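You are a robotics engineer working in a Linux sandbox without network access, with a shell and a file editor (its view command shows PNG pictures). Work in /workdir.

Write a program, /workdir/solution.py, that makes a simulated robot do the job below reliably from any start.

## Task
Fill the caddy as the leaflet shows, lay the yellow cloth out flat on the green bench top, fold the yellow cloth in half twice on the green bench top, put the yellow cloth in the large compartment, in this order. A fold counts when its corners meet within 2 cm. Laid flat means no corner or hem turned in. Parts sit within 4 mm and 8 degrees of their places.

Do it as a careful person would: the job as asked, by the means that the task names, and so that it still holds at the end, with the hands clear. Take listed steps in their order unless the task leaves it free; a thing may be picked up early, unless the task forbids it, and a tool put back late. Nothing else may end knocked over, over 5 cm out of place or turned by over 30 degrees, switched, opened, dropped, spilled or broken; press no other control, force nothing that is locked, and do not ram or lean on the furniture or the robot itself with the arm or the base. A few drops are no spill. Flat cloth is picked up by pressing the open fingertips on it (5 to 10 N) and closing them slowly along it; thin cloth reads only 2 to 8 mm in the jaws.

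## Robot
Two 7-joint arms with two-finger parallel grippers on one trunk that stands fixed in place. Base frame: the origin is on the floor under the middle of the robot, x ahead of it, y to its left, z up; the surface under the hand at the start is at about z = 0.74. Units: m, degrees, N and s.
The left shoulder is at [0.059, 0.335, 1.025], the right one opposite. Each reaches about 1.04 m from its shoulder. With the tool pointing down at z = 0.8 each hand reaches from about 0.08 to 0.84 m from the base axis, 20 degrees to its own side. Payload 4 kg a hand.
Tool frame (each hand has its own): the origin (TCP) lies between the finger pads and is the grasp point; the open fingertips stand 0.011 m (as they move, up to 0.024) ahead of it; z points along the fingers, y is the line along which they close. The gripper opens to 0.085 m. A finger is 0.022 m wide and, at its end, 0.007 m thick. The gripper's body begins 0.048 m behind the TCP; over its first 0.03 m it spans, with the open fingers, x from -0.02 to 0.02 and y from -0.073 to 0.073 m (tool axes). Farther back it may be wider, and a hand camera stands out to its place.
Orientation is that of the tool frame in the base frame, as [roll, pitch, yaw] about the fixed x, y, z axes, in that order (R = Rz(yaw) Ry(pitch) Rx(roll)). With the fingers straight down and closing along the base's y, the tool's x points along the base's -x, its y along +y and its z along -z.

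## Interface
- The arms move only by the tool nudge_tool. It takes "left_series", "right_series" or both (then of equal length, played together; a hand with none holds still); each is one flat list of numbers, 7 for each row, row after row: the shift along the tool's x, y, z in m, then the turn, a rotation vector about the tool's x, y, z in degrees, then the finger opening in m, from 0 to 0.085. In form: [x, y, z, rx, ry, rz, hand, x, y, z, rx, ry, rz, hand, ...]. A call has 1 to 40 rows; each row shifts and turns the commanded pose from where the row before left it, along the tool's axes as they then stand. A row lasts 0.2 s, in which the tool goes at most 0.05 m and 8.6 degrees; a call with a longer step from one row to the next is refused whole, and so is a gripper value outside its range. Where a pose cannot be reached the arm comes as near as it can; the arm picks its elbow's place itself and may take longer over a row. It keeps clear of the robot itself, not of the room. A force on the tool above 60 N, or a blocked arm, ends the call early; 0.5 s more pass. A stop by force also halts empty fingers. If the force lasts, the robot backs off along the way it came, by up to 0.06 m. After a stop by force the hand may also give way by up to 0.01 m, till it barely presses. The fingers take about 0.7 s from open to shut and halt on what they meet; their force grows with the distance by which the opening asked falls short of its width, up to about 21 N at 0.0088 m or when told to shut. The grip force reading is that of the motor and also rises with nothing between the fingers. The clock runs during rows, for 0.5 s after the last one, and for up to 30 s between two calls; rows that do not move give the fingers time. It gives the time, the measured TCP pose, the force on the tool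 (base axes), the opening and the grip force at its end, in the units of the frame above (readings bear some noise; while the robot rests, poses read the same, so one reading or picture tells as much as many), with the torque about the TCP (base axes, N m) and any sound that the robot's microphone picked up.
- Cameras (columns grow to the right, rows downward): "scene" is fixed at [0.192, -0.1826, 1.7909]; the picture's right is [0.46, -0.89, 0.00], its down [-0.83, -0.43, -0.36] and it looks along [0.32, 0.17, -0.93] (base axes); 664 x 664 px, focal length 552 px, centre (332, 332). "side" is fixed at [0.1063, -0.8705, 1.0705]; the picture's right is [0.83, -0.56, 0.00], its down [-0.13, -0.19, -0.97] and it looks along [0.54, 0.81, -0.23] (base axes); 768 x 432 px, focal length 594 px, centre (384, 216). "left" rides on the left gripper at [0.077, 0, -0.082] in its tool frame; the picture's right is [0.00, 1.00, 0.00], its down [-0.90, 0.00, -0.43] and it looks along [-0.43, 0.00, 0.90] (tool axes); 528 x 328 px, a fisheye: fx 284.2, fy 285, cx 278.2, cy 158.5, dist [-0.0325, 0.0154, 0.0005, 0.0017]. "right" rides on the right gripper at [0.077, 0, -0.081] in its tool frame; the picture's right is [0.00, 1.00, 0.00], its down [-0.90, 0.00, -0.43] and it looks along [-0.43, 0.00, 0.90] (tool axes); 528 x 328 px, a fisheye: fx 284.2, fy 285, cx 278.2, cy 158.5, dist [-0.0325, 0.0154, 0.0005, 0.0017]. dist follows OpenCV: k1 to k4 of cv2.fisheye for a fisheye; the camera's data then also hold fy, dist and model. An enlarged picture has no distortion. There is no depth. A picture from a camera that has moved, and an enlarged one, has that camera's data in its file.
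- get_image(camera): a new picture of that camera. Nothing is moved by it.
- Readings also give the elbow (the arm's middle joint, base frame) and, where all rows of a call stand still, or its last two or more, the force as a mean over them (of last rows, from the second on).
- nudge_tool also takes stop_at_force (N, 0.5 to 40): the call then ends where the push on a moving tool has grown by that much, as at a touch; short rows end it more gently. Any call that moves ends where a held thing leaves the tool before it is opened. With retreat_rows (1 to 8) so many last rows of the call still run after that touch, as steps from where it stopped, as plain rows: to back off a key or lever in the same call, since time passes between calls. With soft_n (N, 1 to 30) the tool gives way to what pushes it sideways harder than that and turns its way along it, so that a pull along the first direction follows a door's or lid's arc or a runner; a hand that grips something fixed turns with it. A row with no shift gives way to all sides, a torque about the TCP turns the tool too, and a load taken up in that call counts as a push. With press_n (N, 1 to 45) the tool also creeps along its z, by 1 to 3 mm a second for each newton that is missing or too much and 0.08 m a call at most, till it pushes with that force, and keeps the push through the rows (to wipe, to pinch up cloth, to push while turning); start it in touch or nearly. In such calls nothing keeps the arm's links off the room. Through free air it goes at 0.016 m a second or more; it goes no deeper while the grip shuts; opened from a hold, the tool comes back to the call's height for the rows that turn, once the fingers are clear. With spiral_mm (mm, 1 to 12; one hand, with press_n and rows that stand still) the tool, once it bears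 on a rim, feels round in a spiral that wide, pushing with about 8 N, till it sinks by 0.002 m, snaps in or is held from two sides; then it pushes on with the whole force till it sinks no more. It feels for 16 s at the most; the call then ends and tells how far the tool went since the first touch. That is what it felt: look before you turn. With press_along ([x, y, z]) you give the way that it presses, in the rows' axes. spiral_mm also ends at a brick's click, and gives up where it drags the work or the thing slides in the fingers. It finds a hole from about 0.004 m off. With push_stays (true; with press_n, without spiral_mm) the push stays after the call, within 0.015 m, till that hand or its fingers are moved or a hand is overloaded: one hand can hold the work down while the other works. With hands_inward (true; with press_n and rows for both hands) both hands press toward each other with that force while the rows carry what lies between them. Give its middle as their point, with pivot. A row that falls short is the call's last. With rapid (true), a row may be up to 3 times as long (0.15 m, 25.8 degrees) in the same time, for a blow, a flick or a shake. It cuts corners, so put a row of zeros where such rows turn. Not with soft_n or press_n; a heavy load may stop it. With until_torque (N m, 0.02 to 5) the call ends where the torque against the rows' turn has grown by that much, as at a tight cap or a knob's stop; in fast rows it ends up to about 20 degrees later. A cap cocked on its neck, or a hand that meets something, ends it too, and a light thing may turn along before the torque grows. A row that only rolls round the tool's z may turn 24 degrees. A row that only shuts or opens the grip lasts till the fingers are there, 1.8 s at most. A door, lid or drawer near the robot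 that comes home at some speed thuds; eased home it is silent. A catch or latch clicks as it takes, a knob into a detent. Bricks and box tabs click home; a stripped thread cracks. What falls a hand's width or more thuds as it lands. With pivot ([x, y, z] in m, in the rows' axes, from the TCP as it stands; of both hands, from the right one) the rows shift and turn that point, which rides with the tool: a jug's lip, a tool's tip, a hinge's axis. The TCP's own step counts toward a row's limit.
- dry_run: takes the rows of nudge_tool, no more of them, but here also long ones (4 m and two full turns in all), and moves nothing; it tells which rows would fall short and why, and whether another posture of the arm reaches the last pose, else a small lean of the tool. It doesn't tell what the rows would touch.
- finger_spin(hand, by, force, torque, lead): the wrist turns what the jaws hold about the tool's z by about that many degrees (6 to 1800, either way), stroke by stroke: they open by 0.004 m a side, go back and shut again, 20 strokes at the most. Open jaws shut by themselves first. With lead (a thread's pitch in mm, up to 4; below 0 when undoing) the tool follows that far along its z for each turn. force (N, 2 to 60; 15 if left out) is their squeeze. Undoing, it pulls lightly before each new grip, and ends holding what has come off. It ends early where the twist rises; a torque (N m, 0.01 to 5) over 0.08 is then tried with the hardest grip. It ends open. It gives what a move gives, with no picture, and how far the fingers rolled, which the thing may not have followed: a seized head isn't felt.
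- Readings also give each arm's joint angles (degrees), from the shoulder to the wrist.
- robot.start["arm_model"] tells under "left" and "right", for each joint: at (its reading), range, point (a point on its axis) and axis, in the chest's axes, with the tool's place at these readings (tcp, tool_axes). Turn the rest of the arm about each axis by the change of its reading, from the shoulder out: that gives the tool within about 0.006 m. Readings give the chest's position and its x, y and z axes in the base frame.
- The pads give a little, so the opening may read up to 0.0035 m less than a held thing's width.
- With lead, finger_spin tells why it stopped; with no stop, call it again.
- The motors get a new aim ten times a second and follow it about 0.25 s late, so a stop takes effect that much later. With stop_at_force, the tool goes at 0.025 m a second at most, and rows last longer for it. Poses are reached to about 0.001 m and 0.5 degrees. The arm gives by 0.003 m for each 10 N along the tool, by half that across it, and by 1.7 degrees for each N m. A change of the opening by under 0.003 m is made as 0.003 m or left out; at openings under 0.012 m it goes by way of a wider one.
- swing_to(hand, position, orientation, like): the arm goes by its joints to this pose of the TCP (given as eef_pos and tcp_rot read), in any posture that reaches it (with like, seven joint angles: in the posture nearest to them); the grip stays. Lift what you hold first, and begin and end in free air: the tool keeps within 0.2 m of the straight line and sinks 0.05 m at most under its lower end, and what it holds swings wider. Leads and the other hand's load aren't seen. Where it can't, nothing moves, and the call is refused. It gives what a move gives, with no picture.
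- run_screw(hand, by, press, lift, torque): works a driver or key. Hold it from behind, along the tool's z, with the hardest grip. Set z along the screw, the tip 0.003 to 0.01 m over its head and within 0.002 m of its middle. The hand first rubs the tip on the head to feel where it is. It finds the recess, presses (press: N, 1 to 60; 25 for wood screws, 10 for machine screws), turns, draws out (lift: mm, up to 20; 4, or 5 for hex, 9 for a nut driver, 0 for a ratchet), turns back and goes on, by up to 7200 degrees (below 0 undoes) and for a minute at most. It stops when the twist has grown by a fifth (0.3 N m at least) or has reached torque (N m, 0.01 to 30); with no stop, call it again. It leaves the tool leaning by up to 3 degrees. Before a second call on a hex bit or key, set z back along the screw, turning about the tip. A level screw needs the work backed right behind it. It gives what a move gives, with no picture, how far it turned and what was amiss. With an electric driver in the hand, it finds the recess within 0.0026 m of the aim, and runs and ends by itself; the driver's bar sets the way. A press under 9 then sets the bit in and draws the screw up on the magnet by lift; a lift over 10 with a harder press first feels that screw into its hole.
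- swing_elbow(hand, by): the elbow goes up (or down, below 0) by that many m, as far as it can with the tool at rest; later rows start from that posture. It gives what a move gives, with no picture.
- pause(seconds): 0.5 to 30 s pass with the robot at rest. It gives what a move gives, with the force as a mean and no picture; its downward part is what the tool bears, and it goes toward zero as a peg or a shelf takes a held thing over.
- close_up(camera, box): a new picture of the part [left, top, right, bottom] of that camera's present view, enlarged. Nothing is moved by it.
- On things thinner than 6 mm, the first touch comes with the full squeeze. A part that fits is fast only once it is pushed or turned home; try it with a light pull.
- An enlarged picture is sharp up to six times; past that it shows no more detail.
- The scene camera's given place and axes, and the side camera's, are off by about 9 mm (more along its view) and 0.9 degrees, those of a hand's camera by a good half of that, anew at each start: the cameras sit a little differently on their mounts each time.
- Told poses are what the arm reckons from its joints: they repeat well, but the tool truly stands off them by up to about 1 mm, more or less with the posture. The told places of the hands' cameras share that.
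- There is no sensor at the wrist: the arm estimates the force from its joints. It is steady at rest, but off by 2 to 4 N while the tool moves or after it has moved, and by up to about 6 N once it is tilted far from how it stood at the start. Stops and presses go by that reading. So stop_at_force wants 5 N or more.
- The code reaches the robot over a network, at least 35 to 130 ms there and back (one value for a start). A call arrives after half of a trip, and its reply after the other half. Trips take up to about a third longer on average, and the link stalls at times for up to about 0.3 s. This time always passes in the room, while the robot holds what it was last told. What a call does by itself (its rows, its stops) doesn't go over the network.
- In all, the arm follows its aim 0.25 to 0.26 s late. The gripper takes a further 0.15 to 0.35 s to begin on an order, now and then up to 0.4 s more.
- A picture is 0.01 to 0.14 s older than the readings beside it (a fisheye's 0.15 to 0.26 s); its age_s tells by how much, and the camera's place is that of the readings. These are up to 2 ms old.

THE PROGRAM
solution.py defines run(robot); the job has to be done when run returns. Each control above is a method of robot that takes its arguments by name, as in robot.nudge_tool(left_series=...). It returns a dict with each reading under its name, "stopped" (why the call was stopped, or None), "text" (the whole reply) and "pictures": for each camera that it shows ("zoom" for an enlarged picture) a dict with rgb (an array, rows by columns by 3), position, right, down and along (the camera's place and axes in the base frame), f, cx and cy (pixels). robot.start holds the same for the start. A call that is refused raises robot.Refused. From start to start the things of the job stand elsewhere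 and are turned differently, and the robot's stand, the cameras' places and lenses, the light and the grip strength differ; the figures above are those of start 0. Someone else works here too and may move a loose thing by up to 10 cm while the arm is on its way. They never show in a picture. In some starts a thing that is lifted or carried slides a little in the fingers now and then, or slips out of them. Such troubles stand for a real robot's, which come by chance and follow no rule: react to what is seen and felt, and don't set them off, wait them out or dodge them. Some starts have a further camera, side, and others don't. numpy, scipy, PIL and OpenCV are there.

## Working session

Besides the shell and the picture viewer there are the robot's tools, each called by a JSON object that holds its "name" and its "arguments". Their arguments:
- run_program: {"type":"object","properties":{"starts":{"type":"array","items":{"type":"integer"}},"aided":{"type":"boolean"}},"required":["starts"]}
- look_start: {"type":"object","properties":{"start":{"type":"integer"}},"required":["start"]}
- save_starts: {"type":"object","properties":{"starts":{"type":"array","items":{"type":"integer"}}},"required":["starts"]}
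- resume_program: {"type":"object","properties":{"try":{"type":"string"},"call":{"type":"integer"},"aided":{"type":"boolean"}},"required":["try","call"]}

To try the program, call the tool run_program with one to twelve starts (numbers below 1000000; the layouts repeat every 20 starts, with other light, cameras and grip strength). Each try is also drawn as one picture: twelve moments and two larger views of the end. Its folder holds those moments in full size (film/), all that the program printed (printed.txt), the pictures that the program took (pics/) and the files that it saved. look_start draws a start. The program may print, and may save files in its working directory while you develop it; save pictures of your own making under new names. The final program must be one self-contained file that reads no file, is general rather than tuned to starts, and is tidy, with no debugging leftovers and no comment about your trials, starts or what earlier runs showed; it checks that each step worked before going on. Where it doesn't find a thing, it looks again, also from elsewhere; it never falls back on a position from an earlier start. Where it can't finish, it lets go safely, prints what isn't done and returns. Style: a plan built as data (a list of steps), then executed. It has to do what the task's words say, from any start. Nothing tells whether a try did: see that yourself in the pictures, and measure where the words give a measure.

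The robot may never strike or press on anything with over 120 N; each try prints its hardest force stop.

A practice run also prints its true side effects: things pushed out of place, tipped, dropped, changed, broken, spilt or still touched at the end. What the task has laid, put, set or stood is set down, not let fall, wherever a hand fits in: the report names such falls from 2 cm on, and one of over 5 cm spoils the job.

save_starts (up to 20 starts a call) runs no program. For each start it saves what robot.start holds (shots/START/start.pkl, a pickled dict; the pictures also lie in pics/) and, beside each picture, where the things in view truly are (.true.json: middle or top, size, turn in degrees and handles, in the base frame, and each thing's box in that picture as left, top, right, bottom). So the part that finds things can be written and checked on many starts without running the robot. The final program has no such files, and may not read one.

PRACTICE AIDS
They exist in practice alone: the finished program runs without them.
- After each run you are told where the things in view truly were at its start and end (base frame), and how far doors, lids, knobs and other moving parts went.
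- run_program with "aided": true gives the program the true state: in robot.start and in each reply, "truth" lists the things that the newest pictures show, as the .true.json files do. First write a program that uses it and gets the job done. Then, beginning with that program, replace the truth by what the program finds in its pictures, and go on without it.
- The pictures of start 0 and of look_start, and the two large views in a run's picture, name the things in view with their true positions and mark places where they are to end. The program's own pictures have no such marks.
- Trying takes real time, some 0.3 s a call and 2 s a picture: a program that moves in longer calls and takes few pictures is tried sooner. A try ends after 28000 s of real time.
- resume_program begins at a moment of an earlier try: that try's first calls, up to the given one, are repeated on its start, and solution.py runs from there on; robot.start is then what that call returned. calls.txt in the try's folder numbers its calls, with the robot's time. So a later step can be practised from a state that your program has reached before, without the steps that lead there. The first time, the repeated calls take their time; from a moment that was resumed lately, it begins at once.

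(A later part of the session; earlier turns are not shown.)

```bash
cd /workdir/dev; cat src/80_cloth.py
```

```text
# ---------------------------------------------------------------- spreading, folding and stowing the cloth

TRAIL = Lay(0.36, 0.2, face=-1, course=(
    (0.418, 0, 0.378, 65, 90), (0.202, 0, 0.18, 40, 67), (0.018, 0, 0.01, 0, 20),
    (0.012, 0.021, 0.01, 0, 20), (0.005, -0.021, 0.01, 0, 20), (0, 0, 0.01, 0, 20)))
FETCH = Lay(0.26, 0.2, face=-1, hoist=True, course=((0.32, 0, 0.31, 65, 90), (0.15, 0, 0.13, 40, 67), (0, 0, 0.01, 0, 20)))
SPREAD = Lay(0.275, CLOTH_SIDE, face=-1, course=(
    (0.355, 0, 0.292, 65, 90), (0.275, 0, 0.255, 58, 86), (0.143, 0, 0.138, 40, 63), (0.03, 0, 0.008, 0, 12),
    (0.02, 0.035, 0.008, 0, 12), (0.008, -0.035, 0.008, 0, 12), (0, 0, 0.008, 0, 12)))
FIRST_FOLD = Lay(0.135, CLOTH_SIDE, hoist=True, course=(
    (0.235, 0, 0.153, 65, 90), (0.135, 0, 0.115, 58, 86), (0.062, 0, 0.068, 40, 76), (0, 0, 0.013, 0, 38)))
STOW = Lay(0.18, 0.21, course=((0.3, 0, 0.06, 0, 35), (0.2, 0, 0.06, 0, 35), (0.1, 0, 0.045, 0, 30), (0, 0, 0.019, 0, 13)))
CORNER_GAP = CLOTH_SIDE - np.sqrt(2) * NIP_DEPTH
# For cloth in so many layers: the least and the most that its outline measures when it lies neatly.
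NEAT = {1: ((0.284, 0.284), (0.306, 0.306)), 2: ((0.284, 0.141), (0.307, 0.156)), 4: ((0.143, 0.143), (0.1605, 0.158))}


def second_fold(edge):
    """The Lay that draws the doubled strip in over the bench's end, this far back, which combs its corners out."""
    return Lay(0.138, CLOTH_SIDE / 2, hoist=True, course=(
        (edge + 0.04, 0, 0.158, 65, 90), (edge + 0.04, 0, 0.07, 65, 90), (edge - 0.03, 0, 0.055, 55, 85),
        (edge - 0.14, 0, 0.03, 10, 45), (0, 0, 0.016, 0, 38)))


class Spoilt(Exception):
    """The cloth has to be laid out anew."""


class Folder:
    """Spreads the cloth, folds it and puts it into the caddy."""

    GOES = 60

    def __init__(self, place):
        self.place, self.rig, self.bench = place, place.rig, place.bench
        self.planner = Planner(place)
        self.dice = np.random.default_rng(0)
        self.home = self.find_home()
        self.where = Spot(self.bench.cloth.middle(self.home), 90.0)
        self.views, self.sheet, self.layers = [], None, 0
        self.last = None                # the Move by which it was laid
        self.closed = None              # the way from its middle to the side or corner that its folds have closed
        self.hand = 0                   # 1 or -1, for the two mirror images in which it can lie folded twice
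        self.misses = []                # where the fingers got no hold since it was laid
        self.wiped = []                 # the Lacks that were wiped since then

    def find_home(self):
        """The middle of the roomiest place on the bench that is handy for both arms."""
        grid = block(np.arange(0.35, 0.7, 0.01), np.arange(-0.2, 0.4, 0.01), [0.0])[:, :2]
        room = np.minimum(self.planner.room(grid), self.bench.inset(grid))
        return grid[np.argmin(length(grid - (0.5, 0.05)) + 3 * np.maximum(0.22 - room, 0))]

    # ---- looking

    def see(self, floor=BENCH):
        """The cloth as it lies now."""
        for shift in ((0.0, 0.0), (-0.06, 0.03), None):
            self.sheet = self.look(floor)
            if self.sheet is not None:
                note(self,self.sheet)
                return self.sheet
            if shift is not None:
                self.place.survey(shift)
                self.where = replace(self.where, xy=self.bench.cloth.middle(self.home))
        raise Trouble("the cloth is not in sight")

    def look(self, floor):
        """The cloth, if it is about where it was, from as many views as it takes to see all its outline."""
        arm = self.rig.left if self.where.xy[1] > -0.05 else self.rig.right
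        heading = min((self.where.yaw + 90, self.where.yaw - 90), key=lambda h: abs(wrap(h - arm.aim.heading)))
        views, target = [], self.where.xy
        for _ in range(4):
            views.append(self.place.look_at(arm, at_height(target, BENCH), 0.46, heading, None))
            sheet = self.outline(views, floor, 0.45, 0.002)
            if sheet is None:
                return None
            pixels = views[-1].project(at_height(sheet.line, floor))
            box = np.clip([pixels.min(0) - 16, pixels.max(0) + 16], 0, views[-1].rgb.shape[1::-1])
            views[-1:] = [self.place.eyes[arm].look(box.ravel()), views[-1]]
            self.where = sheet.spot
            if not len(sheet.unseen):
                break
            target = (sheet.spot.xy + sheet.unseen.mean(0)) / 2
        self.views = views
        return self.outline(views, floor, 0.26, 0.001)

    def outline(self, views, floor, reach, cell):
        chart = Chart(views, floor + 0.003, self.where.xy, reach, cell)
        lines = chart.outlines(is_yellow(chart))
        return Sheet(chart, lines[0]) if lines and area(lines[0]) > 0.004 else None

    def has_moved(self, sheet, arms):
        """Whether the hands' cameras show the cloth anywhere else than where it was seen."""
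        chart = Chart([self.place.eyes[arm].look(None) for arm in arms], BENCH + 0.003, self.where.xy, 0.3, 0.002)
        gaps = sheet.patch.gap(chart.points)
        astray = (is_green(chart) & (gaps < -0.007)) | (is_yellow(chart) & (gaps > 0.03))
        log('  astray',int(astray.sum()*4))
        return astray.sum() * chart.cell ** 2 > 0.0006

    # ---- handling

    def come_over(self, holds, opening):
        """Brings the hands over their Nips."""
        for arm in set(self.place.arms) - {hold.arm for hold in holds}:
            self.place.park(arm)
        sheet, self.sheet = self.sheet, None
        for hold in sorted(holds, key=lambda hold: length(hold.arm.aim.pos[:2] - self.where.xy)):
            self.place.reach(hold.arm, hold.on_bench(0.06, opening), opening=opening, speed=0.24, still=2)
        if self.layers and self.has_moved(sheet, [hold.arm for hold in holds]):
            raise Mishap("it is not where it was")

    def stroke(self, holds, openings):
        """Sets the fingertips down and runs them through these openings."""
        press = holds[0].nip.press
        height, options = (0.006, {"press_n": press}) if press else (0.012, {})
        self.rig.move({hold.arm: [hold.on_bench(height, openings[0])] for hold in holds}, speed=0.15)
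        asked = [openings[0]] * 3 + list(openings) + [openings[-1]] * 2
        reached = [openings[0]] * 5 + list(openings)
        self.rig.play({hold.arm: [(hold.on_bench(height, now), next_) for now, next_ in zip(reached, asked)]
                       for hold in holds}, **options)

    @staticmethod
    def holding(move):
        return all(hold.nip.wad[0] < hold.arm.width < hold.nip.wad[1] for hold in move.holds)

    def run(self, *keys, **options):
        """Runs the hands through key poses; returns why they stopped, or None."""
        return self.rig.move({arm: [poses[arm] for poses in keys] for arm in keys[0]}, short=True, **options)

    def shake_off(self, poses, **options):
        """Takes the hands to poses, also where cloth leaves the fingers on the way."""
        for _ in range(3):
            if not let_slip(self.run(poses, **options)):
                break

    def carry(self, move, keys, **options):
        """Runs the held cloth through key poses."""
        stopped = self.run(*keys, **options)
        if not self.holding(move):
            raise Mishap("it slipped out of the fingers")
        if stopped or any(length(arm.pose.pos - pose.pos) > 0.02 for arm, pose in keys[-1].items()):
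            self.planner.barred.append(move)
            log('STOPPED',stopped,[round(length(arm.pose.pos-pose.pos),3) for arm,pose in keys[-1].items()])
            raise Mishap("the hands did not get through with it")

    def gather(self, holds):
        """Closes the fingers along the cloth and takes the push off them."""
        span = holds[0].nip.span
        self.stroke(holds, np.linspace(span, 0.0, int(span / 0.0065) + 2))
        w=[h.arm.width for h in holds]
        self.rig.play({hold.arm: [(hold.arm.aim.shifted(0.001 * min(row, 6) * UP), 0.0) for row in range(1, 9)]
                       for hold in holds})
        log('  gathered',w,[h.arm.width for h in holds])

    def pinch(self, move):
        """Pinches the cloth up under the hands and lifts it a little."""
        self.gather(move.holds)
        if self.holding(move):
            self.run(move.over_nips(0.05), speed=0.1)
        log('  lifted',[], [h.arm.width for h in move.holds])
        if not self.holding(move):
            self.misses += [hold.nip.point for hold in move.holds if hold.arm.width < hold.nip.wad[0]]
            self.let_go(move)
            raise Mishap("the fingers did not get hold of it")

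    def let_go(self, move):
        """Lets go of the cloth where it was taken up."""
        self.shake_off(move.over_nips(0.012), speed=0.1)
        self.rig.grip({hold.arm: 0.03 for hold in move.holds}, 3)
        self.shake_off(move.over_nips(0.1))

    def put_back(self, move):
        """Sets what the hands still hold down in the middle of the bench."""
        shift = self.home - np.mean([hold.nip.point for hold in move.holds], 0)
        move = replace(move, holds=[replace(hold, nip=replace(hold.nip, point=hold.nip.point + shift, floor=0.0))
                                    for hold in move.holds])
        self.where = replace(self.where, xy=self.home)
        self.last, self.misses, self.wiped = None, [], []
        self.shake_off({hold.arm: hold.arm.aim.at(max(hold.arm.aim.pos[2], BENCH + 0.09)) for hold in move.holds})
        self.shake_off(move.approach()[0])
        self.let_go(move)

    def tauten(self, move, gap):
        """Draws the hands apart till the cloth is taut, to this gap at most; returns the Move with the gap reached."""
        stopped = self.run(replace(move, gap=gap).poses(move.lay.course[0]), speed=0.03, stop_at_force=6)
        tips = [hold.arm.pose.pos + fingertip(0.0) * hold.arm.pose.axes[:, 2] for hold in move.holds]
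        log('  taut',bool(stopped),round(move.gap,3),round(length(tips[0]-tips[1]),3))
        return replace(move, gap=min(length(tips[0] - tips[1]) - 0.004 * bool(stopped), gap))

    def release(self, move):
        """Opens the leaning fingers so that the lower one stays where it is, and draws them away."""
        lay = move.lay
        rise = 0.55 * toward(lay.course[-1][-1])[1]
        steps = list(zip((0, 0, 0.008, 0.016, 0.024), (0.008, 0.016, 0.024, 0.024, 0.024)))
        self.rig.play({hold.arm: [(hold.arm.aim.shifted(rise * now * UP), asked) for now, asked in steps]
                       for hold in move.holds})
        for stage in lay.parting:
            self.shake_off(move.poses(stage, 0.024), speed=0.1)
        self.where = Spot(move.lane.place([lay.hang / 2 - 0.01, 0.0]), move.lane.yaw + 90 * (lay.width > lay.hang))
        self.last, self.misses, self.wiped = move, [], []

    def perform(self, move, gap=0.0):
        """Takes the cloth up, draws it out to a gap, lays it along its lane and lets go of it."""
        log('move',[(h.arm.side,h.facing,h.pitch,h.nip.point.round(3).tolist()) for h in move.holds],round(move.gap,3),move.lane.xy,round(move.lane.yaw),'face',move.lay.face)
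        MOVES.append((len(SHOTS),[(h.nip.point,h.nip.inward) for h in move.holds],move.lane.xy,move.lane.yaw))
        self.come_over(move.holds, move.holds[0].nip.span)
        self.transfer(self.planner.confirm(move), gap)

    def transfer(self, move, gap=0.0):
        """Performs a Move with the hands already over its Nips."""
        self.pinch(move)
        try:
            self.carry(move, [*move.approach(), move.poses(move.lay.course[0])], speed=0.15, still=2)
            drawn = self.tauten(move, gap) if gap > move.gap + 0.002 else move
            self.carry(drawn, [drawn.poses(stage) for stage in move.lay.course[1:]], speed=0.1, still=1)
            log('  laid',[h.arm.width for h in move.holds],*[h.arm.force.round() for h in move.holds])
        except Mishap:
            self.put_back(move)
            raise
        self.release(drawn)

    # ---- spreading

    def missed(self, nip):
        """How often the fingers have got no hold about there."""
        return sum(length(nip.point - point) < 0.025 for point in self.misses)

    @staticmethod
    def pairs(sheet):
        """Pairs of Nips worth lifting the cloth by: (worth, left Nip, right Nip, gap to draw them out to)."""
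        for one, other in itertools.permutations(sheet.corners, 2):
            chord = one.tip - other.tip
            body = unit(-across(chord))
            if (sheet.line.mean(0) - one.tip) @ body > 0 and 0.17 < length(chord) < CLOTH_SIDE + 0.008:
                square = min(one.inward @ unit(body - unit(chord)), other.inward @ unit(body + unit(chord)))
                worth = one.trust * other.trust * np.exp(square - 1)
                yield worth, Nip.at_corner(one, -45), Nip.at_corner(other, 45), CORNER_GAP + 0.003
        for corner, way in itertools.product(sheet.corners, (1, -1)):
            run = min(sheet.straight(corner, way) - 0.02, 0.25)
            if run > 0.16:
                nips = (Nip.at_corner(corner, -45 * way), Nip.at_hem(*sheet.hem_point(corner, way, run)))
                yield (0.12 * corner.trust * run / CLOTH_SIDE, *nips[::way], 0.0)

    def hang_out(self, sheet):
        """Lifts the cloth by two promising places and lays it out again; tells whether there are any."""
        pairs = [(worth * 0.3 ** (self.missed(left) + self.missed(right)), left, right, gap)
                 for worth, left, right, gap in self.pairs(sheet)]
        options = [(worth * weight * self.dice.uniform(0.75, 1.0), face, *rest) for worth, *rest in pairs
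                   for face, weight in ((-1, 1.0), (1, 0.3 if sheet.cover > 0.8 else 0.65)) if worth > 0.04]
        for worth, face, left, right, gap in sorted(options, key=lambda option: -option[0])[:10]:
            span = min(length(left.point - right.point), CORNER_GAP)
            move = self.planner.move_home((left, right), span, replace(SPREAD, face=face), self.home)
            if move is not None:
                log('pair',round(worth,2),'hem' if gap==0 else '')
                self.perform(move, gap)
                return True
            log('  no move for',round(worth,2),face)
        return False

    def toss(self, sheet):
        """Lifts the cloth by one of its likeliest corners and trails it over the bench."""
        corners = sorted(sheet.corners, key=lambda corner: corner.angle - 100 * corner.trust + self.dice.uniform(0, 30)
                         + 40 * self.missed(Nip.at_corner(corner)))
        for corner, face in itertools.product(corners if len(self.misses) < 4 else [], (-1, 1)):
            nip = Nip.at_corner(corner)
            if self.missed(nip):
                nip = replace(nip, point=nip.point + 0.008 * nip.inward, span=0.06, roll=5)
            move = self.planner.move_home((nip,), 0.0, replace(TRAIL, face=face), self.home)
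            if move is not None:
                log('toss',round(corner.angle),round(corner.trust,2))
                return self.perform(move)
        self.fetch(sheet)

    def fetch(self, sheet):
        """Lifts the cloth wherever a hand can, on the bench or in the large compartment, and trails it over the bench."""
        points = sheet.chart.points[::10, ::10].reshape(-1, 2)
        inside = self.bench.compartment_room(points)
        ease = np.minimum(np.maximum(inside, self.planner.room(points)) - 0.04, -sheet.patch.gap(points))
        for k in np.argsort(-ease * self.dice.uniform(0.5, 1.0, len(ease)))[:min(12, np.sum(ease > 0.005))]:
            floor = CADDY_FLOOR - BENCH if inside[k] > 0 else 0.0
            nip = Nip(points[k], toward(self.dice.uniform(0, 360)), span=0.06, still=0.0, floor=floor)
            move = self.planner.move_home((nip,), 0.0, FETCH, self.home)
            if move is not None:
                log('fetch')
                return self.perform(move)
        raise Trouble("no hand can take the cloth up")

    def wipe(self, lacks):
        """Strokes the cloth out toward one or two Lacks, which flattens ridges and what is turned up there."""
        for choice in [*itertools.combinations(lacks, 2), *itertools.combinations(lacks, 1)]:
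            nips = [Nip(lack.point + min(0.058 + lack.depth, 0.082) * lack.inward, lack.inward, span=0.084, roll=-2, press=7)
                    for lack in choice]
            for crew in self.planner.crews(nips, 0.05)[:1]:
                holds = [hold for hold, _ in crew]
                log('wipe',[(h.arm.side,h.pitch,h.nip.point.round(3).tolist()) for h in holds])
                MOVES.append((len(SHOTS),[(h.nip.point,h.nip.inward) for h in holds],holds[0].nip.point,0))
                self.wiped += choice
                self.come_over(holds, 0.0)
                self.stroke(holds, np.linspace(0.0, 0.084, 11))
                self.shake_off({hold.arm: hold.on_bench(0.06, 0.084) for hold in holds})
                return True
        return False

    def worth_wiping(self, lack):
        """Whether what lacks lies on top, and has given way to every stroke so far."""
        before = [other.depth for other in self.wiped if length(other.point - lack.point) < 0.05]
        return lack.ruffled and lack.depth < min([0.055, *before]) - 0.004

    def spread(self):
        covers, self.layers, self.wiped = [], 0, []
        for _ in range(self.GOES):
            try:
                sheet = self.see()
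                lacks = [lack for lack in sheet.lacks((CLOTH_SIDE, CLOTH_SIDE)) if lack.depth > 0.0115]
                log('  lacks',[(int(l.depth*1000),'R'*int(l.ruffled)) for l in lacks[:5]])
                if not lacks:
                    return
                if sheet.cover > 0.8 and len(self.wiped) < 6 and self.wipe(list(filter(self.worth_wiping, lacks))[:3]):
                    continue
                covers.append(sheet.cover)
                stuck = len(covers) > 2 and max(covers[-2:]) < min(covers[-3] + 0.05, 0.75)
                if stuck or sheet.cover < 0.33 or not self.hang_out(sheet):
                    covers = []
                    self.toss(sheet)
            except Mishap as mishap:
                print(f"cloth: {mishap}")
                log('MISHAP',mishap)
                self.place.retire()
        raise Trouble("the cloth does not come to lie flat")

    # ---- folding

    def expect(self, layers, floor=BENCH, shear=0.0):
        """Looks at the cloth, which should lie neatly in so many layers, but for a share of `shear`."""
        sheet = self.sheet if self.sheet is not None else self.see(floor)
        least, most = NEAT[layers]
        lack = sheet.lacks(CLOTH_SIDE * np.array({1: (1, 1), 2: (1, 0.5), 4: (0.5, 0.5)}[layers]))[0].depth
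        fill = area(sheet.line) / sheet.size.prod()
        log('expect',layers,(sheet.size*1000).round(),'lack',round(lack*1000),'fill %.3f'%fill)
        if np.any(sheet.size < least) or np.any(sheet.size * (1 - shear) > most) or lack > 0.0125 or fill < 0.93 - shear:
            raise Spoilt("it does not lie as it should")
        self.layers = layers
        return sheet

    def fold_once(self):
        """Pinches the flat cloth up along its middle with both hands and lays it down doubled."""
        spot, gap, options = self.expect(1).spot, CLOTH_SIDE - 0.037, []
        for trail in (toward(spot.yaw + turn) for turn in (0, 90, 180, 270)):
            nips = [Nip.at_crease(spot.xy + side * gap / 2 * across(trail), trail, 0.042, 0.0009, 11) for side in (1, -1)]
            move = self.planner.move_home(nips, gap * 1.023, FIRST_FOLD, self.home)
            if move is not None:
                curled_below = self.last is not None and trail @ toward(self.last.lane.yaw) > -0.5
                options.append((sum(abs(hold.pitch) for hold in move.holds) + abs(wrap(move.lane.yaw - bearing(trail))) / 10
                                + 15 * curled_below + self.dice.uniform(0, 5), move))
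        if not options:
            raise Spoilt("the hands cannot reach its middle")
        move = min(options, key=lambda option: option[0])[1]
        log('fold 1 along last trail',self.last and round(move.holds[0].nip.inward@toward(self.last.lane.yaw),1))
        self.perform(move)
        self.closed = -toward(self.last.lane.yaw)
        self.expect(2)

    def combing_lanes(self, holds):
        """Lanes that run in from the bench's left end, with room for the folded cloth and for towing it off."""
        end, lanes = self.bench.left_end(), []
        for edge, aside in itertools.product(np.arange(0.26, 0.6, 0.04), np.arange(-0.26, 0.2, 0.03)):
            lane = replace(end, xy=end.place([-edge, aside]))
            swept = lane.place(block(np.linspace(-0.06, edge - 0.11, 8), (-0.075, 0.075), [0.0]))
            room = min(self.planner.room(swept).min(), self.bench.inset(swept).min())
            crowded = max(0.06 - room, 0) + max(0.2 - self.bench.caddy.gap(lane.xy, CADDY_SIZE), 0) / 4
            if room > 0.015 and holds[0].arm is self.rig.left:
                turn = abs(wrap(lane.yaw - bearing(holds[0].nip.inward)))
                cost = length(lane.xy - (0.45, 0.12)) + 4 * crowded + turn / 1000 + self.dice.uniform(0, 0.02)
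                lanes.append((cost, second_fold(edge), lane))
        return sorted(lanes, key=lambda lane: lane[0])[:16]

    def raise_ridge(self, hold):
        """Pinches a ridge up and leaves it standing."""
        self.gather([hold])
        log('  ridge',hold.arm.width)
        self.rig.grip({hold.arm: 0.03}, 3)
        self.shake_off({hold.arm: hold.on_bench(0.06, 0.03)})

    def fold_again(self):
        """Takes the doubled cloth up at its middle with one hand and lays it down doubled again.

        A pinch there would get the upper layer only, so a ridge is first raised from the fold, where the layers are one.
        """
        sheet = self.expect(2)
        spot, spine = sheet.spot, toward(sheet.spot.yaw + 90)
        spine *= np.sign(spine @ self.closed) * (sheet.size[1] / 2 - 0.025)
        for trail in sorted((toward(spot.yaw + turn) for turn in (0, 180)), key=lambda way: -way[1]):
            move = self.planner.move((Nip.at_crease(spot.xy, trail, 0.044, 0.003, 0),), 0.0, self.combing_lanes)
            if move is not None:
                log('fold 2')
                hold = move.holds[0]
                ridge = replace(hold, nip=Nip.at_crease(spot.xy + spine, trail, 0.084, 0.003, 7))
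                self.come_over([ridge], ridge.nip.span)
                move = self.planner.confirm(move)
                self.raise_ridge(ridge)
                self.rig.go(hold.arm, hold.on_bench(0.06, hold.nip.span), opening=hold.nip.span, still=2)
                self.rig.robot.get_image(camera=hold.arm.side)
                self.transfer(move)
                self.hand = np.sign(cross2(trail, self.closed))
                self.closed = toward(move.lane.yaw + 135 * self.hand)
                self.expect(4)
                return
        raise Spoilt("the hand cannot reach its middle")

    # ---- stowing

    def towing_lanes(self, holds):
        """Lanes along the large compartment's diagonals to which the cloth can be towed."""
        caddy, start, lanes = self.bench.caddy, holds[0].nip.point, []
        middle = caddy.place(COMPARTMENT[0])
        for turn, skew in itertools.product((45, 135, 225, 315), (0, 7, -7, 14, -14)):
            yaw = caddy.yaw + turn + skew
            lane = Spot(middle - 0.08 * toward(yaw), yaw)
            head = lane.place(STOW.course[0][:2])
            path = np.vstack([np.linspace(start, head, 10), np.linspace(head, middle, 5)])
            room = min(self.bench.leaflet.gap(path).min() - 0.04, self.bench.inset(path).min())
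            bend = abs(wrap(bearing(start - head) - yaw))
            if room > 0.02 and bend < 100:
                lanes.append((bend / 200 + abs(skew) / 80 + 6 * max(0.1 - room, 0), STOW, lane))
        return lanes

    def stow(self):
        """Takes the folded cloth by its closed corner and tows it over the wall into the large compartment."""
        sheet = self.expect(4)
        self.place.sight_caddy()
        inward = min((toward(sheet.spot.yaw + turn) for turn in (45, 135, 225, 315)), key=lambda way: way @ self.closed)
        tip = sheet.spot.place(np.sign(sheet.spot.local(sheet.spot.xy - inward)) * sheet.size / 2)
        tip += inward * np.min((sheet.line - tip) @ inward)
        nip = Nip(tip + 0.03 * inward, inward, slant=9 * self.hand, span=0.041, wad=(0.0009, 0.012), press=9)
        move = self.planner.move((nip,), 0.0, self.towing_lanes, Tow)
        if move is None:
            raise Spoilt("no hand can tow it to the caddy")
        self.perform(move)
        self.expect(4, CADDY_FLOOR, 0.04)
        if self.bench.compartment_room(self.outline(self.views, CADDY_TOP, 0.2, 0.002).line).min() < -0.004:
            raise Spoilt("it does not lie within the compartment")
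```

```bash
cd /workdir/dev; cat src/75_holds.py
```

```text
# ---------------------------------------------------------------- holding and laying cloth

NIP_DEPTH = 0.034


def nod(angle):
    return turn_matrix(np.radians([0.0, angle, 0.0]))


@dataclass(frozen=True)
class Nip:
    """Where cloth is pinched up: the fingers meet at `point`, closing along `inward`, toward the cloth's body.

    With `still` at 1 the inner finger rests and the outer one goes the whole `span`; at 0 both go alike.
    In the air `inward` is turned by `slant` from the way that the cloth hangs.
    """
    point: np.ndarray
    inward: np.ndarray
    slant: float = 0.0
    span: float = 0.044
    still: float = 1.0
    wad: tuple = (0.0009, 0.025)    # the openings that tell of a good hold
    floor: float = 0.0              # height of what the cloth lies on
    roll: float = 0.0               # how far the fingers lean to point inward
    press: float = 8.0              # the push on the fingertips; with none they close above the bench, on a ridge

    @staticmethod
    def at_corner(corner, slant=0.0):
        return Nip(corner.tip + NIP_DEPTH * corner.inward, corner.inward, slant)

    @staticmethod
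    def at_hem(edge, inward):
        return Nip(edge + 0.056 * inward, inward)

    @staticmethod
    def at_crease(point, inward, span, least, press):
        return Nip(point, inward, span=span, still=0.0, wad=(least, 0.009), press=press)


@dataclass(frozen=True)
class Hold:
    """A hand at a Nip; `facing` (1 or -1) picks the side that its camera is on, `pitch` leans it that way."""
    arm: Arm
    nip: Nip
    facing: int
    pitch: float

    def pose(self, point, height, turn, opening):
        axes = turn @ spin(90 * self.facing) @ nod(self.pitch) @ FINGERS_DOWN
        height += 0.008 * abs(toward(self.pitch)[1])
        return Pose.from_axes(at_height(point, BENCH + height) - fingertip(opening) * axes[:, 2], axes)

    def on_bench(self, height, opening=0.0):
        nip = self.nip
        point = nip.point - nip.inward * nip.still * opening / 2
        height += nip.floor + abs(toward(nip.roll)[1]) * (opening / 2 + 0.007)
        return self.pose(point, height, spin(bearing(nip.inward)) @ nod(-nip.roll), opening)

    def in_lane(self, lane, offset, stage, face, opening=0.0):
        back, aside, height, sag, roll = stage
        turn = spin(lane.yaw) @ nod(sag) @ spin(face * self.nip.slant) @ nod(-roll) @ spin(90 - 90 * face)
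        return self.pose(lane.place([back, aside + face * offset]), height, turn, opening)


@dataclass(frozen=True)
class Lay:
    """How held cloth is laid in a lane, a Spot at the hands' last place that points along the trailing cloth.

    A stage of the `course` is: distance back along the lane, distance aside, height, slope of the cloth,
    lean of the fingers on it.
    """
    hang: float             # length of what trails from the fingers
    width: float
    course: tuple
    face: int = 1           # -1 lays it other face up, so that the creases of the pinch curl up and can be wiped out
    hoist: bool = False     # whether it has to hang clear before it is carried off

    @property
    def parting(self):
        *_, low, _, roll = self.course[-1]
        return (-0.0008 * roll, 0, low + 0.033, 0, roll), (-0.0008 * roll - 0.005, 0, 0.11, 0, roll / 2)

    def ground(self):
        """Points round where the cloth will rest, and round all that it and the hands sweep."""
        def rim(front, back, half):
            return np.vstack([block(np.linspace(front, back, 7), (-half, half), [0.0]),
                              block((front, back), np.linspace(-half, half, 7), [0.0])])[:, :2]
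        back, aside, *_, roll = np.array(self.course).T
        return rim(-0.04, self.hang, self.width / 2), rim(-0.04 - 0.002 * roll[-1], back[0], self.width / 2 + aside.max())


@dataclass(frozen=True)
class Move:
    """Cloth taken up by one or two Holds `gap` apart, the first on the left as seen along it, and laid in a lane."""
    holds: tuple
    gap: float
    lay: Lay
    lane: Spot
    spares: tuple = ()      # Moves with the same Holds, in other lanes

    def poses(self, stage, opening=0.0):
        return {hold.arm: hold.in_lane(self.lane, side * self.gap / 2, stage, self.lay.face, opening)
                for hold, side in zip(self.holds, (1, -1))}

    def over_nips(self, height, opening=0.0):
        return {hold.arm: hold.on_bench(height, opening) for hold in self.holds}

    def approach(self):
        """Poses between the pinch and the head of the lane."""
        lay, nips = self.lay, [hold.nip for hold in self.holds]
        first, last = np.mean([nip.point for nip in nips], 0), self.lane.place(lay.course[0][:2])
        yaw = bearing(-across(nips[0].point - nips[1].point) if len(nips) > 1 else nips[0].inward)
        share = min(0.5, 0.03 / length(last - first)) if lay.hoist else 0.5
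        midway = Spot(first + share * (last - first), yaw + share * wrap(self.lane.yaw + 90 - 90 * lay.face - yaw))
        height = lay.course[0][2] * (1.0 if lay.hoist else 0.86)
        return [replace(self, lane=midway, lay=replace(lay, face=1)).poses((0, 0, height, 70, 75))]

    def resembles(self, other):
        return (self.lay.course == other.lay.course and length(self.lane.xy - other.lane.xy) < 0.08
                and abs(wrap(self.lane.yaw - other.lane.yaw)) < 13
                and [(hold.arm, hold.facing) for hold in self.holds] == [(hold.arm, hold.facing) for hold in other.holds])

    def keys(self):
        return [self.over_nips(0.05), *self.approach(), *map(self.poses, self.lay.course + self.lay.parting)]


class Tow(Move):
    """A Move in which the cloth is never lifted clear, so that its layers stay as they lie."""

    def approach(self):
        first, last = self.holds[0].nip.point, self.lane.place(self.lay.course[0][:2])
        share = min(0.45, 0.1 / length(last - first))
        return [replace(self, lane=Spot(first + part * (last - first), bearing(first - last)))
                .poses((0, *self.lay.course[0][1:])) for part in (share, 1 - share)]


def arms_gap(postures):
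    """The least distance between two arms' forearms and hands, given {arm: joints}."""
    bodies = []
    for arm, joints in postures.items():
        tip, axes, points, _ = arm.forward(joints)
        wrist = tip - arm.links[2] * axes[:, 2]
        centres = np.vstack([tip + HAND_BALLS[:, :3] @ axes.T, np.linspace(wrist, points[3], 6)])
        bodies.append((centres, np.concatenate([HAND_BALLS[:, 3], np.full(6, 0.08)])))
    (ones, radii), (others, more) = bodies
    return float(np.min(length(ones[:, None] - others) - radii[:, None] - more))


class Planner:
    """Finds hands and lanes for cloth."""

    PITCHES = (0, 10, -10, 20, -20)

    def __init__(self, place):
        self.place, self.bench = place, place.bench
        self.barred = []                # the Moves that the arms turned out not to manage

    def room(self, points):
        return self.bench.room(points, but=self.bench.cloth)

    def holds(self, arm, nip):
        """The Holds that an arm can take at a Nip, with their postures, the plainest first."""
        fingers = nip.point + np.outer([-nip.span * (1 + nip.still) / 2, nip.span * (1 - nip.still) / 2], nip.inward)
        room = self.bench.compartment_room(fingers) if nip.floor else self.room(fingers)
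        if min(room.min() - 0.02, self.bench.inset(fingers).min() - 0.005) < 0:
            return []
        holds = (Hold(arm, nip, facing, pitch) for pitch in self.PITCHES for facing in (1, -1))
        return [(hold, joints) for hold in holds if (joints := arm.posture(hold.on_bench(0.0))) is not None
                and arm.posture(hold.on_bench(0.06, nip.span)) is not None]

    def crews(self, nips, clearance=0.015):
        """Ways to share Nips out among the hands: each a list of (Hold, posture), the plainest first."""
        crews = []
        for arms in itertools.permutations(self.place.arms, len(nips)):
            if arms[0].sign * (nips[0].point - nips[-1].point)[1] < 0:
                continue
            for crew in itertools.product(*(self.holds(arm, nip) for arm, nip in zip(arms, nips))):
                gap = arms_gap({hold.arm: joints for hold, joints in crew}) if len(crew) > 1 else 1.0
                if gap > clearance:
                    twist = sum(abs(np.degrees(joints[6])) for _, joints in crew)
                    crews.append((sum(abs(hold.pitch) for hold, _ in crew) + twist / 40 - 200 * min(gap, 0.05), crew))
        return [crew for _, crew in sorted(crews, key=lambda pair: pair[0])]

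    def lanes(self, holds, gap, lay, home):
        """Lanes with room for a Lay, within the arms' reach and near `home`, the best first: (cost, Lay, lane)."""
        grid = block(np.arange(0.2, 0.86, 0.02), np.arange(-0.4, 0.66, 0.03), [0.0])[:, :2]
        if len(holds) > 1:
            yaws = [(turn + 90 - 90 * holds[0].arm.sign * lay.face, abs(turn) / 400) for turn in range(-36, 37, 12)]
        else:
            yaws = [(bearing(lay.face * holds[0].nip.inward) + turn, abs(turn) / 3000) for turn in range(-180, 180, 15)]
        rest, sweep = lay.ground()
        lanes = []
        for yaw, cost in yaws:
            turned = Move(holds, gap, lay, Spot(np.zeros(2), yaw))
            resting, swept = (grid[:, None] + turned.lane.place(points) for points in (rest, sweep))
            room = np.minimum(self.room(swept).min(1), self.bench.inset(resting).min(1))
            if len(holds) == 1:
                room = np.minimum(room, self.bench.inset(grid + turned.lane.place(lay.course[0][:2])) - 0.09)
            spare = np.min([arm.spare_reach(at_height(grid, 0.0) + pose.pos - arm.links[2] * pose.axes[:, 2])
                            for stage in lay.course + lay.parting for arm, pose in turned.poses(stage).items()], 0)
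            cost += length(resting.mean(1) - home) + 4 * np.maximum(0.04 - room, 0) + 4 * np.maximum(0.04 - spare, 0)
            lanes += [(cost[k], lay, Spot(grid[k], yaw)) for k in np.flatnonzero((room > 0.005) & (spare > 0.01))]
        lanes.sort(key=lambda lane: lane[0])
        return lanes[:8] + lanes[8:200:12]

    def feasible(self, move, postures):
        """Whether the arms get through a Move, given {arm: joints} over its Nips."""
        if any(map(move.resembles, self.barred)):
            return False
        state = {arm: (pose, postures[arm]) for arm, pose in move.over_nips(0.0).items()}
        for poses in move.keys():
            for arm, goal in poses.items():
                state[arm] = arm.wind(state[arm][1], state[arm][0], goal, short=True)
                if state[arm][0] is None or arm.posture(goal, 5) is None:
                    return False
            if len(state) > 1 and arms_gap({arm: joints for arm, (_, joints) in state.items()}) < 0.0:
                return False
        return True

    def move(self, nips, gap, lanes, kind=Move):
        """The best Move for these Nips into one of the `lanes(holds)`, or None."""
        options = []
        for rank, crew in enumerate(self.crews(nips)[:6 if len(nips) > 1 else 14]):
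            holds = tuple(hold for hold, _ in crew)
            postures = {hold.arm: hold.arm.arrival(hold.on_bench(0.06), CRUISE, joints) for hold, joints in crew}
            options += [(cost + 0.03 * rank, kind(holds, gap, lay, lane), postures) for cost, lay, lane in lanes(holds)]
        options.sort(key=lambda option: option[0])
        for _, move, postures in options:
            if self.feasible(move, postures):
                return replace(move, spares=tuple(other for _, other, same in options if same is postures))
        return None

    def confirm(self, move):
        """The Move, or one of its spares, that the arms get through from where they now stand over its Nips."""
        postures = {hold.arm: hold.arm.joints for hold in move.holds}
        for option in (move, *move.spares):
            if self.feasible(option, postures):
                if len(postures) == 1 or self.place.rig.gets_through(option.keys()):
                    if option is not move: log('  other lane',option.lane.xy,round(option.lane.yaw))
                    return option
                self.barred.append(option)
        self.barred.append(move)
        raise Mishap("the arms stand awkwardly")

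    def move_home(self, nips, gap, lay, home):
        return self.move(nips, gap, lambda holds: self.lanes(holds, gap, lay, home))
```

```bash
cd /workdir/dev; cat src/10_motion.py
```

```text
"""Fill a shoe care caddy, then spread, fold and stow its cloth, with two arms."""
import itertools
from dataclasses import dataclass, field, replace
from functools import cached_property
from typing import Callable

import cv2
import numpy as np
from scipy import ndimage
from scipy.optimize import least_squares, minimize
from scipy.spatial import cKDTree
from scipy.spatial.transform import Rotation

SIDES = ("left", "right")
UP = np.array([0.0, 0.0, 1.0])
BENCH = 0.74
WIDE_OPEN = 0.085


class Trouble(Exception):
    """A step cannot go on as planned."""


class Mishap(Exception):
    """Something went amiss that a fresh look and another go can mend."""


# ---------------------------------------------------------------- geometry

def unit(vector):
    vector = np.asarray(vector, float)
    return vector / (np.linalg.norm(vector, axis=-1, keepdims=True) + 1e-12)


def length(vector):
    return np.linalg.norm(vector, axis=-1)


def wrap(angle, period=360.0):
    return (angle + period / 2) % period - period / 2


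def bearing(vector):
    return float(np.degrees(np.arctan2(vector[1], vector[0])))


def toward(angle):
    return np.array([np.cos(np.radians(angle)), np.sin(np.radians(angle))])


def across(vector):
    """The vector turned a quarter turn to the left."""
    vector = np.asarray(vector)
    return np.stack([-vector[..., 1], vector[..., 0]], -1)


def cross2(a, b):
    return a[..., 0] * b[..., 1] - a[..., 1] * b[..., 0]


def at_height(points, z):
    points = np.asarray(points, float)[..., :2]
    return np.concatenate([points, np.broadcast_to(z, points.shape[:-1])[..., None]], -1)


def spin(angle):
    c, s = toward(angle)
    return np.array([[c, -s, 0.0], [s, c, 0.0], [0.0, 0.0, 1.0]])


def turn_matrix(rotvec):
    return cv2.Rodrigues(np.asarray(rotvec, float))[0]


def turn_vector(matrix):
    return Rotation.from_matrix(matrix).as_rotvec()


def block(xs, ys, zs):
    """The corners of a box."""
    return np.array(list(itertools.product(xs, ys, zs)))


@dataclass(frozen=True)
class Spot:
    """A place and a turn on the level."""
    xy: np.ndarray
    yaw: float = 0.0

    def place(self, points):
        points = np.asarray(points, float)
        size = points.shape[-1]
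        return points @ spin(self.yaw)[:size, :size].T + at_height(self.xy, 0.0)[:size]

    def local(self, points):
        return (np.asarray(points)[..., :2] - self.xy) @ spin(self.yaw)[:2, :2]

    def gap(self, points, size):
        """How far points lie outside a rectangle of this size that stands here."""
        over = np.abs(self.local(points)) - np.asarray(size[:2]) / 2
        return length(np.maximum(over, 0.0)) + np.minimum(over.max(-1), 0.0)


FINGERS_DOWN = np.diag([-1.0, 1.0, -1.0])


@dataclass(frozen=True)
class Pose:
    """A tool pose: the hand's camera looks along `heading`; `lean` tips the tool about the base's x and y."""
    pos: np.ndarray
    heading: float = 0.0
    lean: np.ndarray = field(default_factory=lambda: np.zeros(2))

    @property
    def axes(self):
        return turn_matrix(np.radians([*self.lean, 0.0])) @ spin(self.heading) @ FINGERS_DOWN

    @staticmethod
    def from_axes(pos, axes):
        pivot = np.cross(-UP, axes[:, 2])
        lean = unit(pivot) * np.arctan2(length(pivot), -axes[2, 2])
        upright = turn_matrix(-lean) @ axes
        return Pose(np.array(pos, float), bearing(-upright[:, 0]), np.degrees(lean[:2]))

    def shifted(self, shift):
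        return replace(self, pos=self.pos + shift)

    def at(self, z):
        return replace(self, pos=at_height(self.pos, z))

    def blend(self, other, share):
        return Pose(self.pos + share * (other.pos - self.pos),
                    self.heading + share * (other.heading - self.heading),
                    self.lean + share * (other.lean - self.lean))


def lean_toward(direction, angle):
    """The lean that swings the fingertips toward a level direction."""
    return -across(unit(np.asarray(direction)[:2])) * angle


def fingertip(opening):
    """How far the fingertips stand ahead of the TCP."""
    return np.sqrt(0.0605 ** 2 - (opening / 2 - 0.0052) ** 2) - 0.0367


# Balls (x, y, z, radius in the tool frame) that stand for the fingers, the gripper, its camera and the wrist.
HAND_BALLS = np.array([(0, 0.025, 0, 0.025), (0, -0.025, 0, 0.025), (0, 0.04, -0.05, 0.035), (0, -0.04, -0.05, 0.035),
                       (0, 0, -0.11, 0.05), (0.077, 0, -0.095, 0.035), (0, 0, -0.22, 0.09)])


def with_tips_at(point, heading, lean=np.zeros(2), opening=0.0):
    """The pose that has the point midway between the fingertips."""
    pose = Pose(np.asarray(point, float), heading, lean)
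    return pose.shifted(-fingertip(opening) * pose.axes[:, 2])


# ---------------------------------------------------------------- arms

class Arm:
    """One arm's kinematics, its commanded pose and its latest readings."""

    ELBOW_CHOICES = (-30, -10, -50, 10, -70, 30)

    def __init__(self, side, start):
        self.side = side
        self.sign = 1.0 if side == "left" else -1.0
        model = start["arm_model"][side]
        chest, origin = np.array(start["chest axes"]).T, np.array(start["chest position"])
        self.reference = np.radians(model["at"])
        self.limits = np.radians(model["range"])
        self.points = np.array(model["point"]) @ chest.T + origin
        self.pivots = unit(np.array(model["axis"]) @ chest.T)
        self.tcp = chest @ model["tcp"] + origin
        self.tool = Rotation.from_matrix(chest @ np.array(model["tool_axes"]).T).as_matrix()
        tip, self.straight_axes, joints, _ = self.forward(np.zeros(7))
        self.shoulder = at_height(joints[0], joints[1][2])
        self.links = np.diff([joints[1][2], joints[3][2], joints[5][2], tip[2]])
        self.room = lambda pose: 1.0
        self.take_readings(start)
        self.aim = self.pose
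        self.opening = min(self.width, WIDE_OPEN)

    def take_readings(self, reply):
        axes = Rotation.from_euler("xyz", reply[f"{self.side}_tcp_rot"], degrees=True).as_matrix()
        self.pose = Pose.from_axes(reply[f"{self.side}_eef_pos"], axes)
        self.joints = np.radians(reply[f"{self.side}_joint angles"])
        self.width = reply[f"{self.side}_grip_width"]
        self.force = np.array(reply.get(f"{self.side}_mean force", reply[f"{self.side}_contact_force"]))

    def forward(self, joints):
        turn, shift, points, pivots = np.eye(3), np.zeros(3), [], []
        for angle, point, pivot in zip(joints - self.reference, self.points, self.pivots):
            points.append(turn @ point + shift)
            pivots.append(turn @ pivot)
            step = turn_matrix(pivot * angle)
            shift = shift + turn @ (point - step @ point)
            turn = turn @ step
        return turn @ self.tcp + shift, turn @ self.tool, np.array(points), np.array(pivots)

    def settle(self, joints, pose):
        """The nearest joint angles that give the pose, or None."""
        goal = pose.axes
        for _ in range(12):
            tip, axes, points, pivots = self.forward(joints)
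            error = np.concatenate([pose.pos - tip, 0.3 * cv2.Rodrigues(goal @ axes.T)[0].ravel()])
            if length(error) < 3e-4:
                return joints
            jacobian = np.vstack([np.cross(pivots, tip - points).T, 0.3 * pivots.T])
            step = jacobian.T @ np.linalg.solve(jacobian @ jacobian.T + 1e-5 * np.eye(6), error)
            joints = joints + step * min(1.0, 0.4 / np.abs(step).max())
        return None

    def margin(self, joints):
        """Degrees left to the nearest joint limit."""
        return float(np.degrees(np.minimum(joints - self.limits[:, 0], self.limits[:, 1] - joints).min()))

    def posture_with(self, pose, elbow):
        """Joint angles for a pose with the third joint at about `elbow` degrees, or None."""
        upper, fore, hand = self.links
        reach = pose.pos - hand * pose.axes[:, 2] - self.shoulder
        bend = (reach @ reach - upper ** 2 - fore ** 2) / (2 * upper * fore)
        if abs(bend) > 0.995:
            return None
        q3, q4 = np.radians(elbow), np.arccos(bend)
        out, aside, along = fore * np.sin(q4) * np.cos(q3), fore * np.sin(q4) * np.sin(q3), upper + fore * bend
        if abs(reach[2]) > np.hypot(out, along):
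            return None
        q2 = np.arccos(reach[2] / np.hypot(out, along)) - np.arctan2(out, along)
        ahead = out * np.cos(q2) + along * np.sin(q2)
        q1 = np.arctan2(aside, ahead) - self.sign * np.arctan2(reach[1], reach[0])
        joints = np.array([q1, q2, q3, q4, 0.0, 0.0, 0.0])
        wrist = self.straight_axes @ self.forward(joints)[1].T @ pose.axes @ self.straight_axes.T
        joints[4:] = (self.sign * np.arctan2(wrist[1, 2], wrist[0, 2]), np.arccos(np.clip(wrist[2, 2], -1, 1)),
                      self.sign * np.arctan2(wrist[2, 1], -wrist[2, 0]))
        return self.settle(joints, pose)

    def posture(self, pose, margin=8.0):
        """Comfortable joint angles for a pose that is clear of the room, or None."""
        if self.room(pose) < 0.004:
            return None
        for elbow in self.ELBOW_CHOICES:
            joints = self.posture_with(pose, elbow)
            if joints is not None and self.margin(joints) >= margin:
                return joints
        return None

    def follow(self, joints, poses, margin=3.0):
        """The joint angles after running through the poses, or None where a joint runs out."""
        for pose in poses:
            joints = self.settle(joints, pose)
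            if joints is None or self.margin(joints) < margin:
                return None
        return joints

    def wind(self, joints, start, goal, short=False):
        """The goal with its heading unwrapped for a straight move from start, and the joints there."""
        least = wrap(goal.heading - start.heading)
        for change in (least,) if short else (least, least - np.copysign(360.0, least)):
            end = replace(goal, heading=start.heading + change)
            count = 1 + int(max(length(end.pos - start.pos) / 0.08, abs(change) / 30,
                                length(end.lean - start.lean) / 20))
            poses = [start.blend(end, (k + 1) / count) for k in range(count)]
            reached = self.follow(joints, poses, min(3.0, self.margin(joints)))
            if reached is not None and min(map(self.room, poses)) > min(0.0, self.room(start) - 0.002):
                return end, reached
        return None, None

    def run_through(self, route):
        """The joint angles after going along these straight legs from where the arm is, or None."""
        pose, joints = self.aim, self.joints
        for goal in route:
            pose, joints = self.wind(joints, pose, goal)
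            if pose is None:
                return None
        return joints

    def can_run(self, route):
        return self.run_through(route) is not None

    def arrival(self, goal, height, otherwise):
        """The joint angles with which the arm would get to a goal by one of its routes."""
        return next((joints for route in self.routes(goal, height) if (joints := self.run_through(route)) is not None),
                    otherwise)

    @property
    def strained(self):
        """Whether the elbow or the wrist has wandered far from its comfortable posture."""
        return abs(np.degrees(self.joints[2]) - self.ELBOW_CHOICES[0]) > 38 or abs(np.degrees(self.joints[4])) > 100

    def spare_reach(self, wrists):
        """How far places of the wrist lie within its reach."""
        distance = length(wrists - self.shoulder)
        return np.minimum(self.links[:2].sum() - distance, distance - 0.29)

    def around(self, azimuth, radius, z):
        return at_height(self.shoulder[:2] + radius * toward(azimuth), z)

    def raised(self, pose, height):
        """The pose at this height or more, drawn toward the middle of the arm's range as far as its reach needs."""
        pose = pose.at(max(pose.pos[2], height))
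        middle = Pose(self.around(bearing(pose.pos - self.shoulder), 0.5, pose.pos[2]), pose.heading)
        options = (pose.blend(middle, share) for share in (0.0, 0.1, 0.2, 0.4, 0.7))
        return next((option for option in options if self.posture(option) is not None), middle)

    def routes(self, goal, height):
        """Ways to a goal that cross over at this height or more, the plainest first."""
        start = self.aim
        up, over = self.raised(start, height), self.raised(goal, height)
        yield [up, over, goal]
        azimuth = np.mean([bearing(pose.pos - self.shoulder) for pose in (start, goal)])
        middle = self.around(azimuth, 0.5, max(height, min(up.pos[2], over.pos[2])))
        for heading in (start.heading, goal.heading, self.sign * 140):
            yield [up, Pose(middle, heading), over, goal]
        for share in (0.5, 0.0):
            yield [replace(up, lean=up.lean * share), Pose(middle, self.sign * 140), over, goal]


def eased(count):
    """Shares of a move after each of its rows, starting and ending gently."""
    ramp = np.arange(1, count + 1)
    speed = np.minimum(np.minimum(ramp, ramp[::-1]) / 2.5, 1.0)
    return np.cumsum(speed) / speed.sum()


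def rows_needed(start, goal, speed):
    steps = max(length(goal.pos - start.pos) / (0.2 * speed),
                (abs(goal.heading - start.heading) + length(goal.lean - start.lean)) / 8.0)
    return next(n for n in itertools.count(max(1, int(steps))) if np.diff(eased(n), prepend=0).max() * steps <= 1)


def as_rows(start, track):
    """The rows of a series that lead from a pose through [(pose, opening), ...]."""
    rows = []
    for pose, opening in track:
        axes = start.axes
        rows += [*(axes.T @ (pose.pos - start.pos)), *np.degrees(turn_vector(axes.T @ pose.axes)),
                 min(max(opening, 0.0), WIDE_OPEN)]
        start = pose
    return [round(float(value), 6) for value in rows]


def let_slip(stopped):
    """Whether a move was stopped because something left the fingers."""
    return bool(stopped) and "left the tool" in stopped


class Rig:
    """The robot's controls, in base-frame poses."""

    def __init__(self, robot):
        self.robot = robot
        self.arms = {side: Arm(side, robot.start) for side in SIDES}
        self.left, self.right = self.arms["left"], self.arms["right"]

    def other(self, arm):
        return self.right if arm is self.left else self.left

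    def call(self, control, **arguments):
        try:
            reply = getattr(self.robot, control)(**arguments)
        except self.robot.Refused as refusal:
            for arm in self.arms.values():
                arm.aim = arm.pose
            raise Mishap(f"a move was refused ({refusal})") from refusal
        for arm in self.arms.values():
            arm.take_readings(reply)
        return reply

    def rest(self, seconds=0.5):
        self.call("pause", seconds=seconds)

    def play(self, tracks, **options):
        """Runs {arm: [(pose, opening), ...]} row by row; returns why it stopped, or None."""
        total = len(next(iter(tracks.values())))
        size = int(np.ceil(total / np.ceil(total / 40)))
        for first in range(0, total, size):
            series = {}
            for arm, track in tracks.items():
                series[f"{arm.side}_series"] = as_rows(arm.aim, track[first:first + size])
                arm.aim, arm.opening = track[first:first + size][-1]
            stopped = self.call("nudge_tool", **series, **options)["stopped"]
            for arm in tracks:
                off = np.degrees(length(turn_vector(arm.aim.axes.T @ arm.pose.axes)))
                if stopped or "press_n" in options or length(arm.aim.pos - arm.pose.pos) > 0.008 or off > 3:
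                    arm.aim = arm.pose
            if stopped:
                return stopped
        return None

    def gets_through(self, keys):
        """Whether the robot itself sees nothing against running the hands through [{arm: pose}, ...]."""
        series = {f"{arm.side}_series": as_rows(arm.aim, [(poses[arm], 0.0) for poses in keys]) for arm in keys[0]}
        try:
            log('  dry',t:=self.robot.dry_run(**series)["text"]); return "fall short" not in t
            return "fall short" not in self.robot.dry_run(**series)["text"]
        except self.robot.Refused:
            log('  dry refused')
            return True

    def move(self, routes, speed=0.2, openings=None, still=0, short=False, **options):
        """Moves {arm: [poses]} along straight legs, the arms in step; returns why it stopped, or None.

        Unless `short`, a hand turns the long way round where its wrist needs that.
        """
        openings = {arm: (openings or {}).get(arm, arm.opening) for arm in routes}
        tracks = {arm: [] for arm in routes}
        last = {arm: (arm.aim, arm.joints) for arm in routes}
        for goals in zip(*routes.values()):
            legs = {}
            for arm, goal in zip(routes, goals):
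                start, joints = last[arm]
                last[arm] = arm.wind(joints, start, goal, short)
                if last[arm][0] is None:
                    log('  unreachable?',arm.side,goal.pos,round(goal.heading),goal.lean.round())
                    last[arm] = replace(goal, heading=start.heading + wrap(goal.heading - start.heading)), joints
                legs[arm] = (start, last[arm][0])
            count = max(rows_needed(start, goal, speed) for start, goal in legs.values())
            for arm, (start, goal) in legs.items():
                tracks[arm] += [(start.blend(goal, share), openings[arm]) for share in eased(count)]
        for track in tracks.values():
            track += track[-1:] * still
        return self.play(tracks, **options)

    def go(self, arm, *poses, opening=None, **options):
        return self.move({arm: poses}, openings=None if opening is None else {arm: opening}, **options)

    def grip(self, openings, rows=1):
        """Changes the openings {arm: opening} in so many rows, with the tools at rest."""
        self.play({arm: [(arm.aim, value) for value in np.linspace(arm.opening, opening, rows + 1)[1:]]
                   for arm, opening in openings.items()})

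    def feel(self, arm, goal, expected):
        """Moves toward a goal till the tool touches; a touch above the height expected is felt for once more."""
        for _ in range(2):
            touched = self.go(arm, goal, speed=0.03, stop_at_force=7)
            if not touched or arm.pose.pos[2] < expected + 0.002:
                break
        return bool(touched)

    def bear_down(self, arm, poses, newtons):
        """Runs through poses, one a row, while pressing straight down."""
        down = [float(value) for value in -arm.aim.axes[2]]
        self.play({arm: [(pose, arm.opening) for pose in poses]}, press_n=newtons, press_along=down)

    def swing(self, arm, pose, joints):
        """Goes by the joints to a pose, in the posture given."""
        angles = Rotation.from_matrix(pose.axes).as_euler("xyz", degrees=True)
        reply = self.call("swing_to", hand=arm.side, position=[float(v) for v in pose.pos],
                          orientation=[float(v) for v in angles], like=[float(v) for v in np.degrees(joints)])
        arm.aim = arm.pose if reply["stopped"] or length(arm.pose.pos - pose.pos) > 0.008 else pose
        return reply["stopped"]

    def travel(self, arm, goal, height, **options):
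        """Rises to a height, crosses over and comes down to the goal."""
        route = next(filter(arm.can_run, arm.routes(goal, height)), None)
        if route is None:
            raise Mishap(f"the {arm.side} arm finds no way to {np.round(goal.pos, 3)}")
        return self.go(arm, *route, **options)

    def trim(self, arm, goal):
        """Takes out what the measured pose is off from the goal."""
        for _ in range(3):
            shift, turn = goal.pos - arm.pose.pos, goal.axes @ arm.pose.axes.T
            if length(shift) < 4e-4 and length(turn_vector(turn)) < np.radians(0.15):
                break
            aim = Pose.from_axes(arm.aim.pos + 0.8 * shift, turn_matrix(0.8 * turn_vector(turn)) @ arm.aim.axes)
            self.play({arm: [(aim, arm.opening)] * 2})
```

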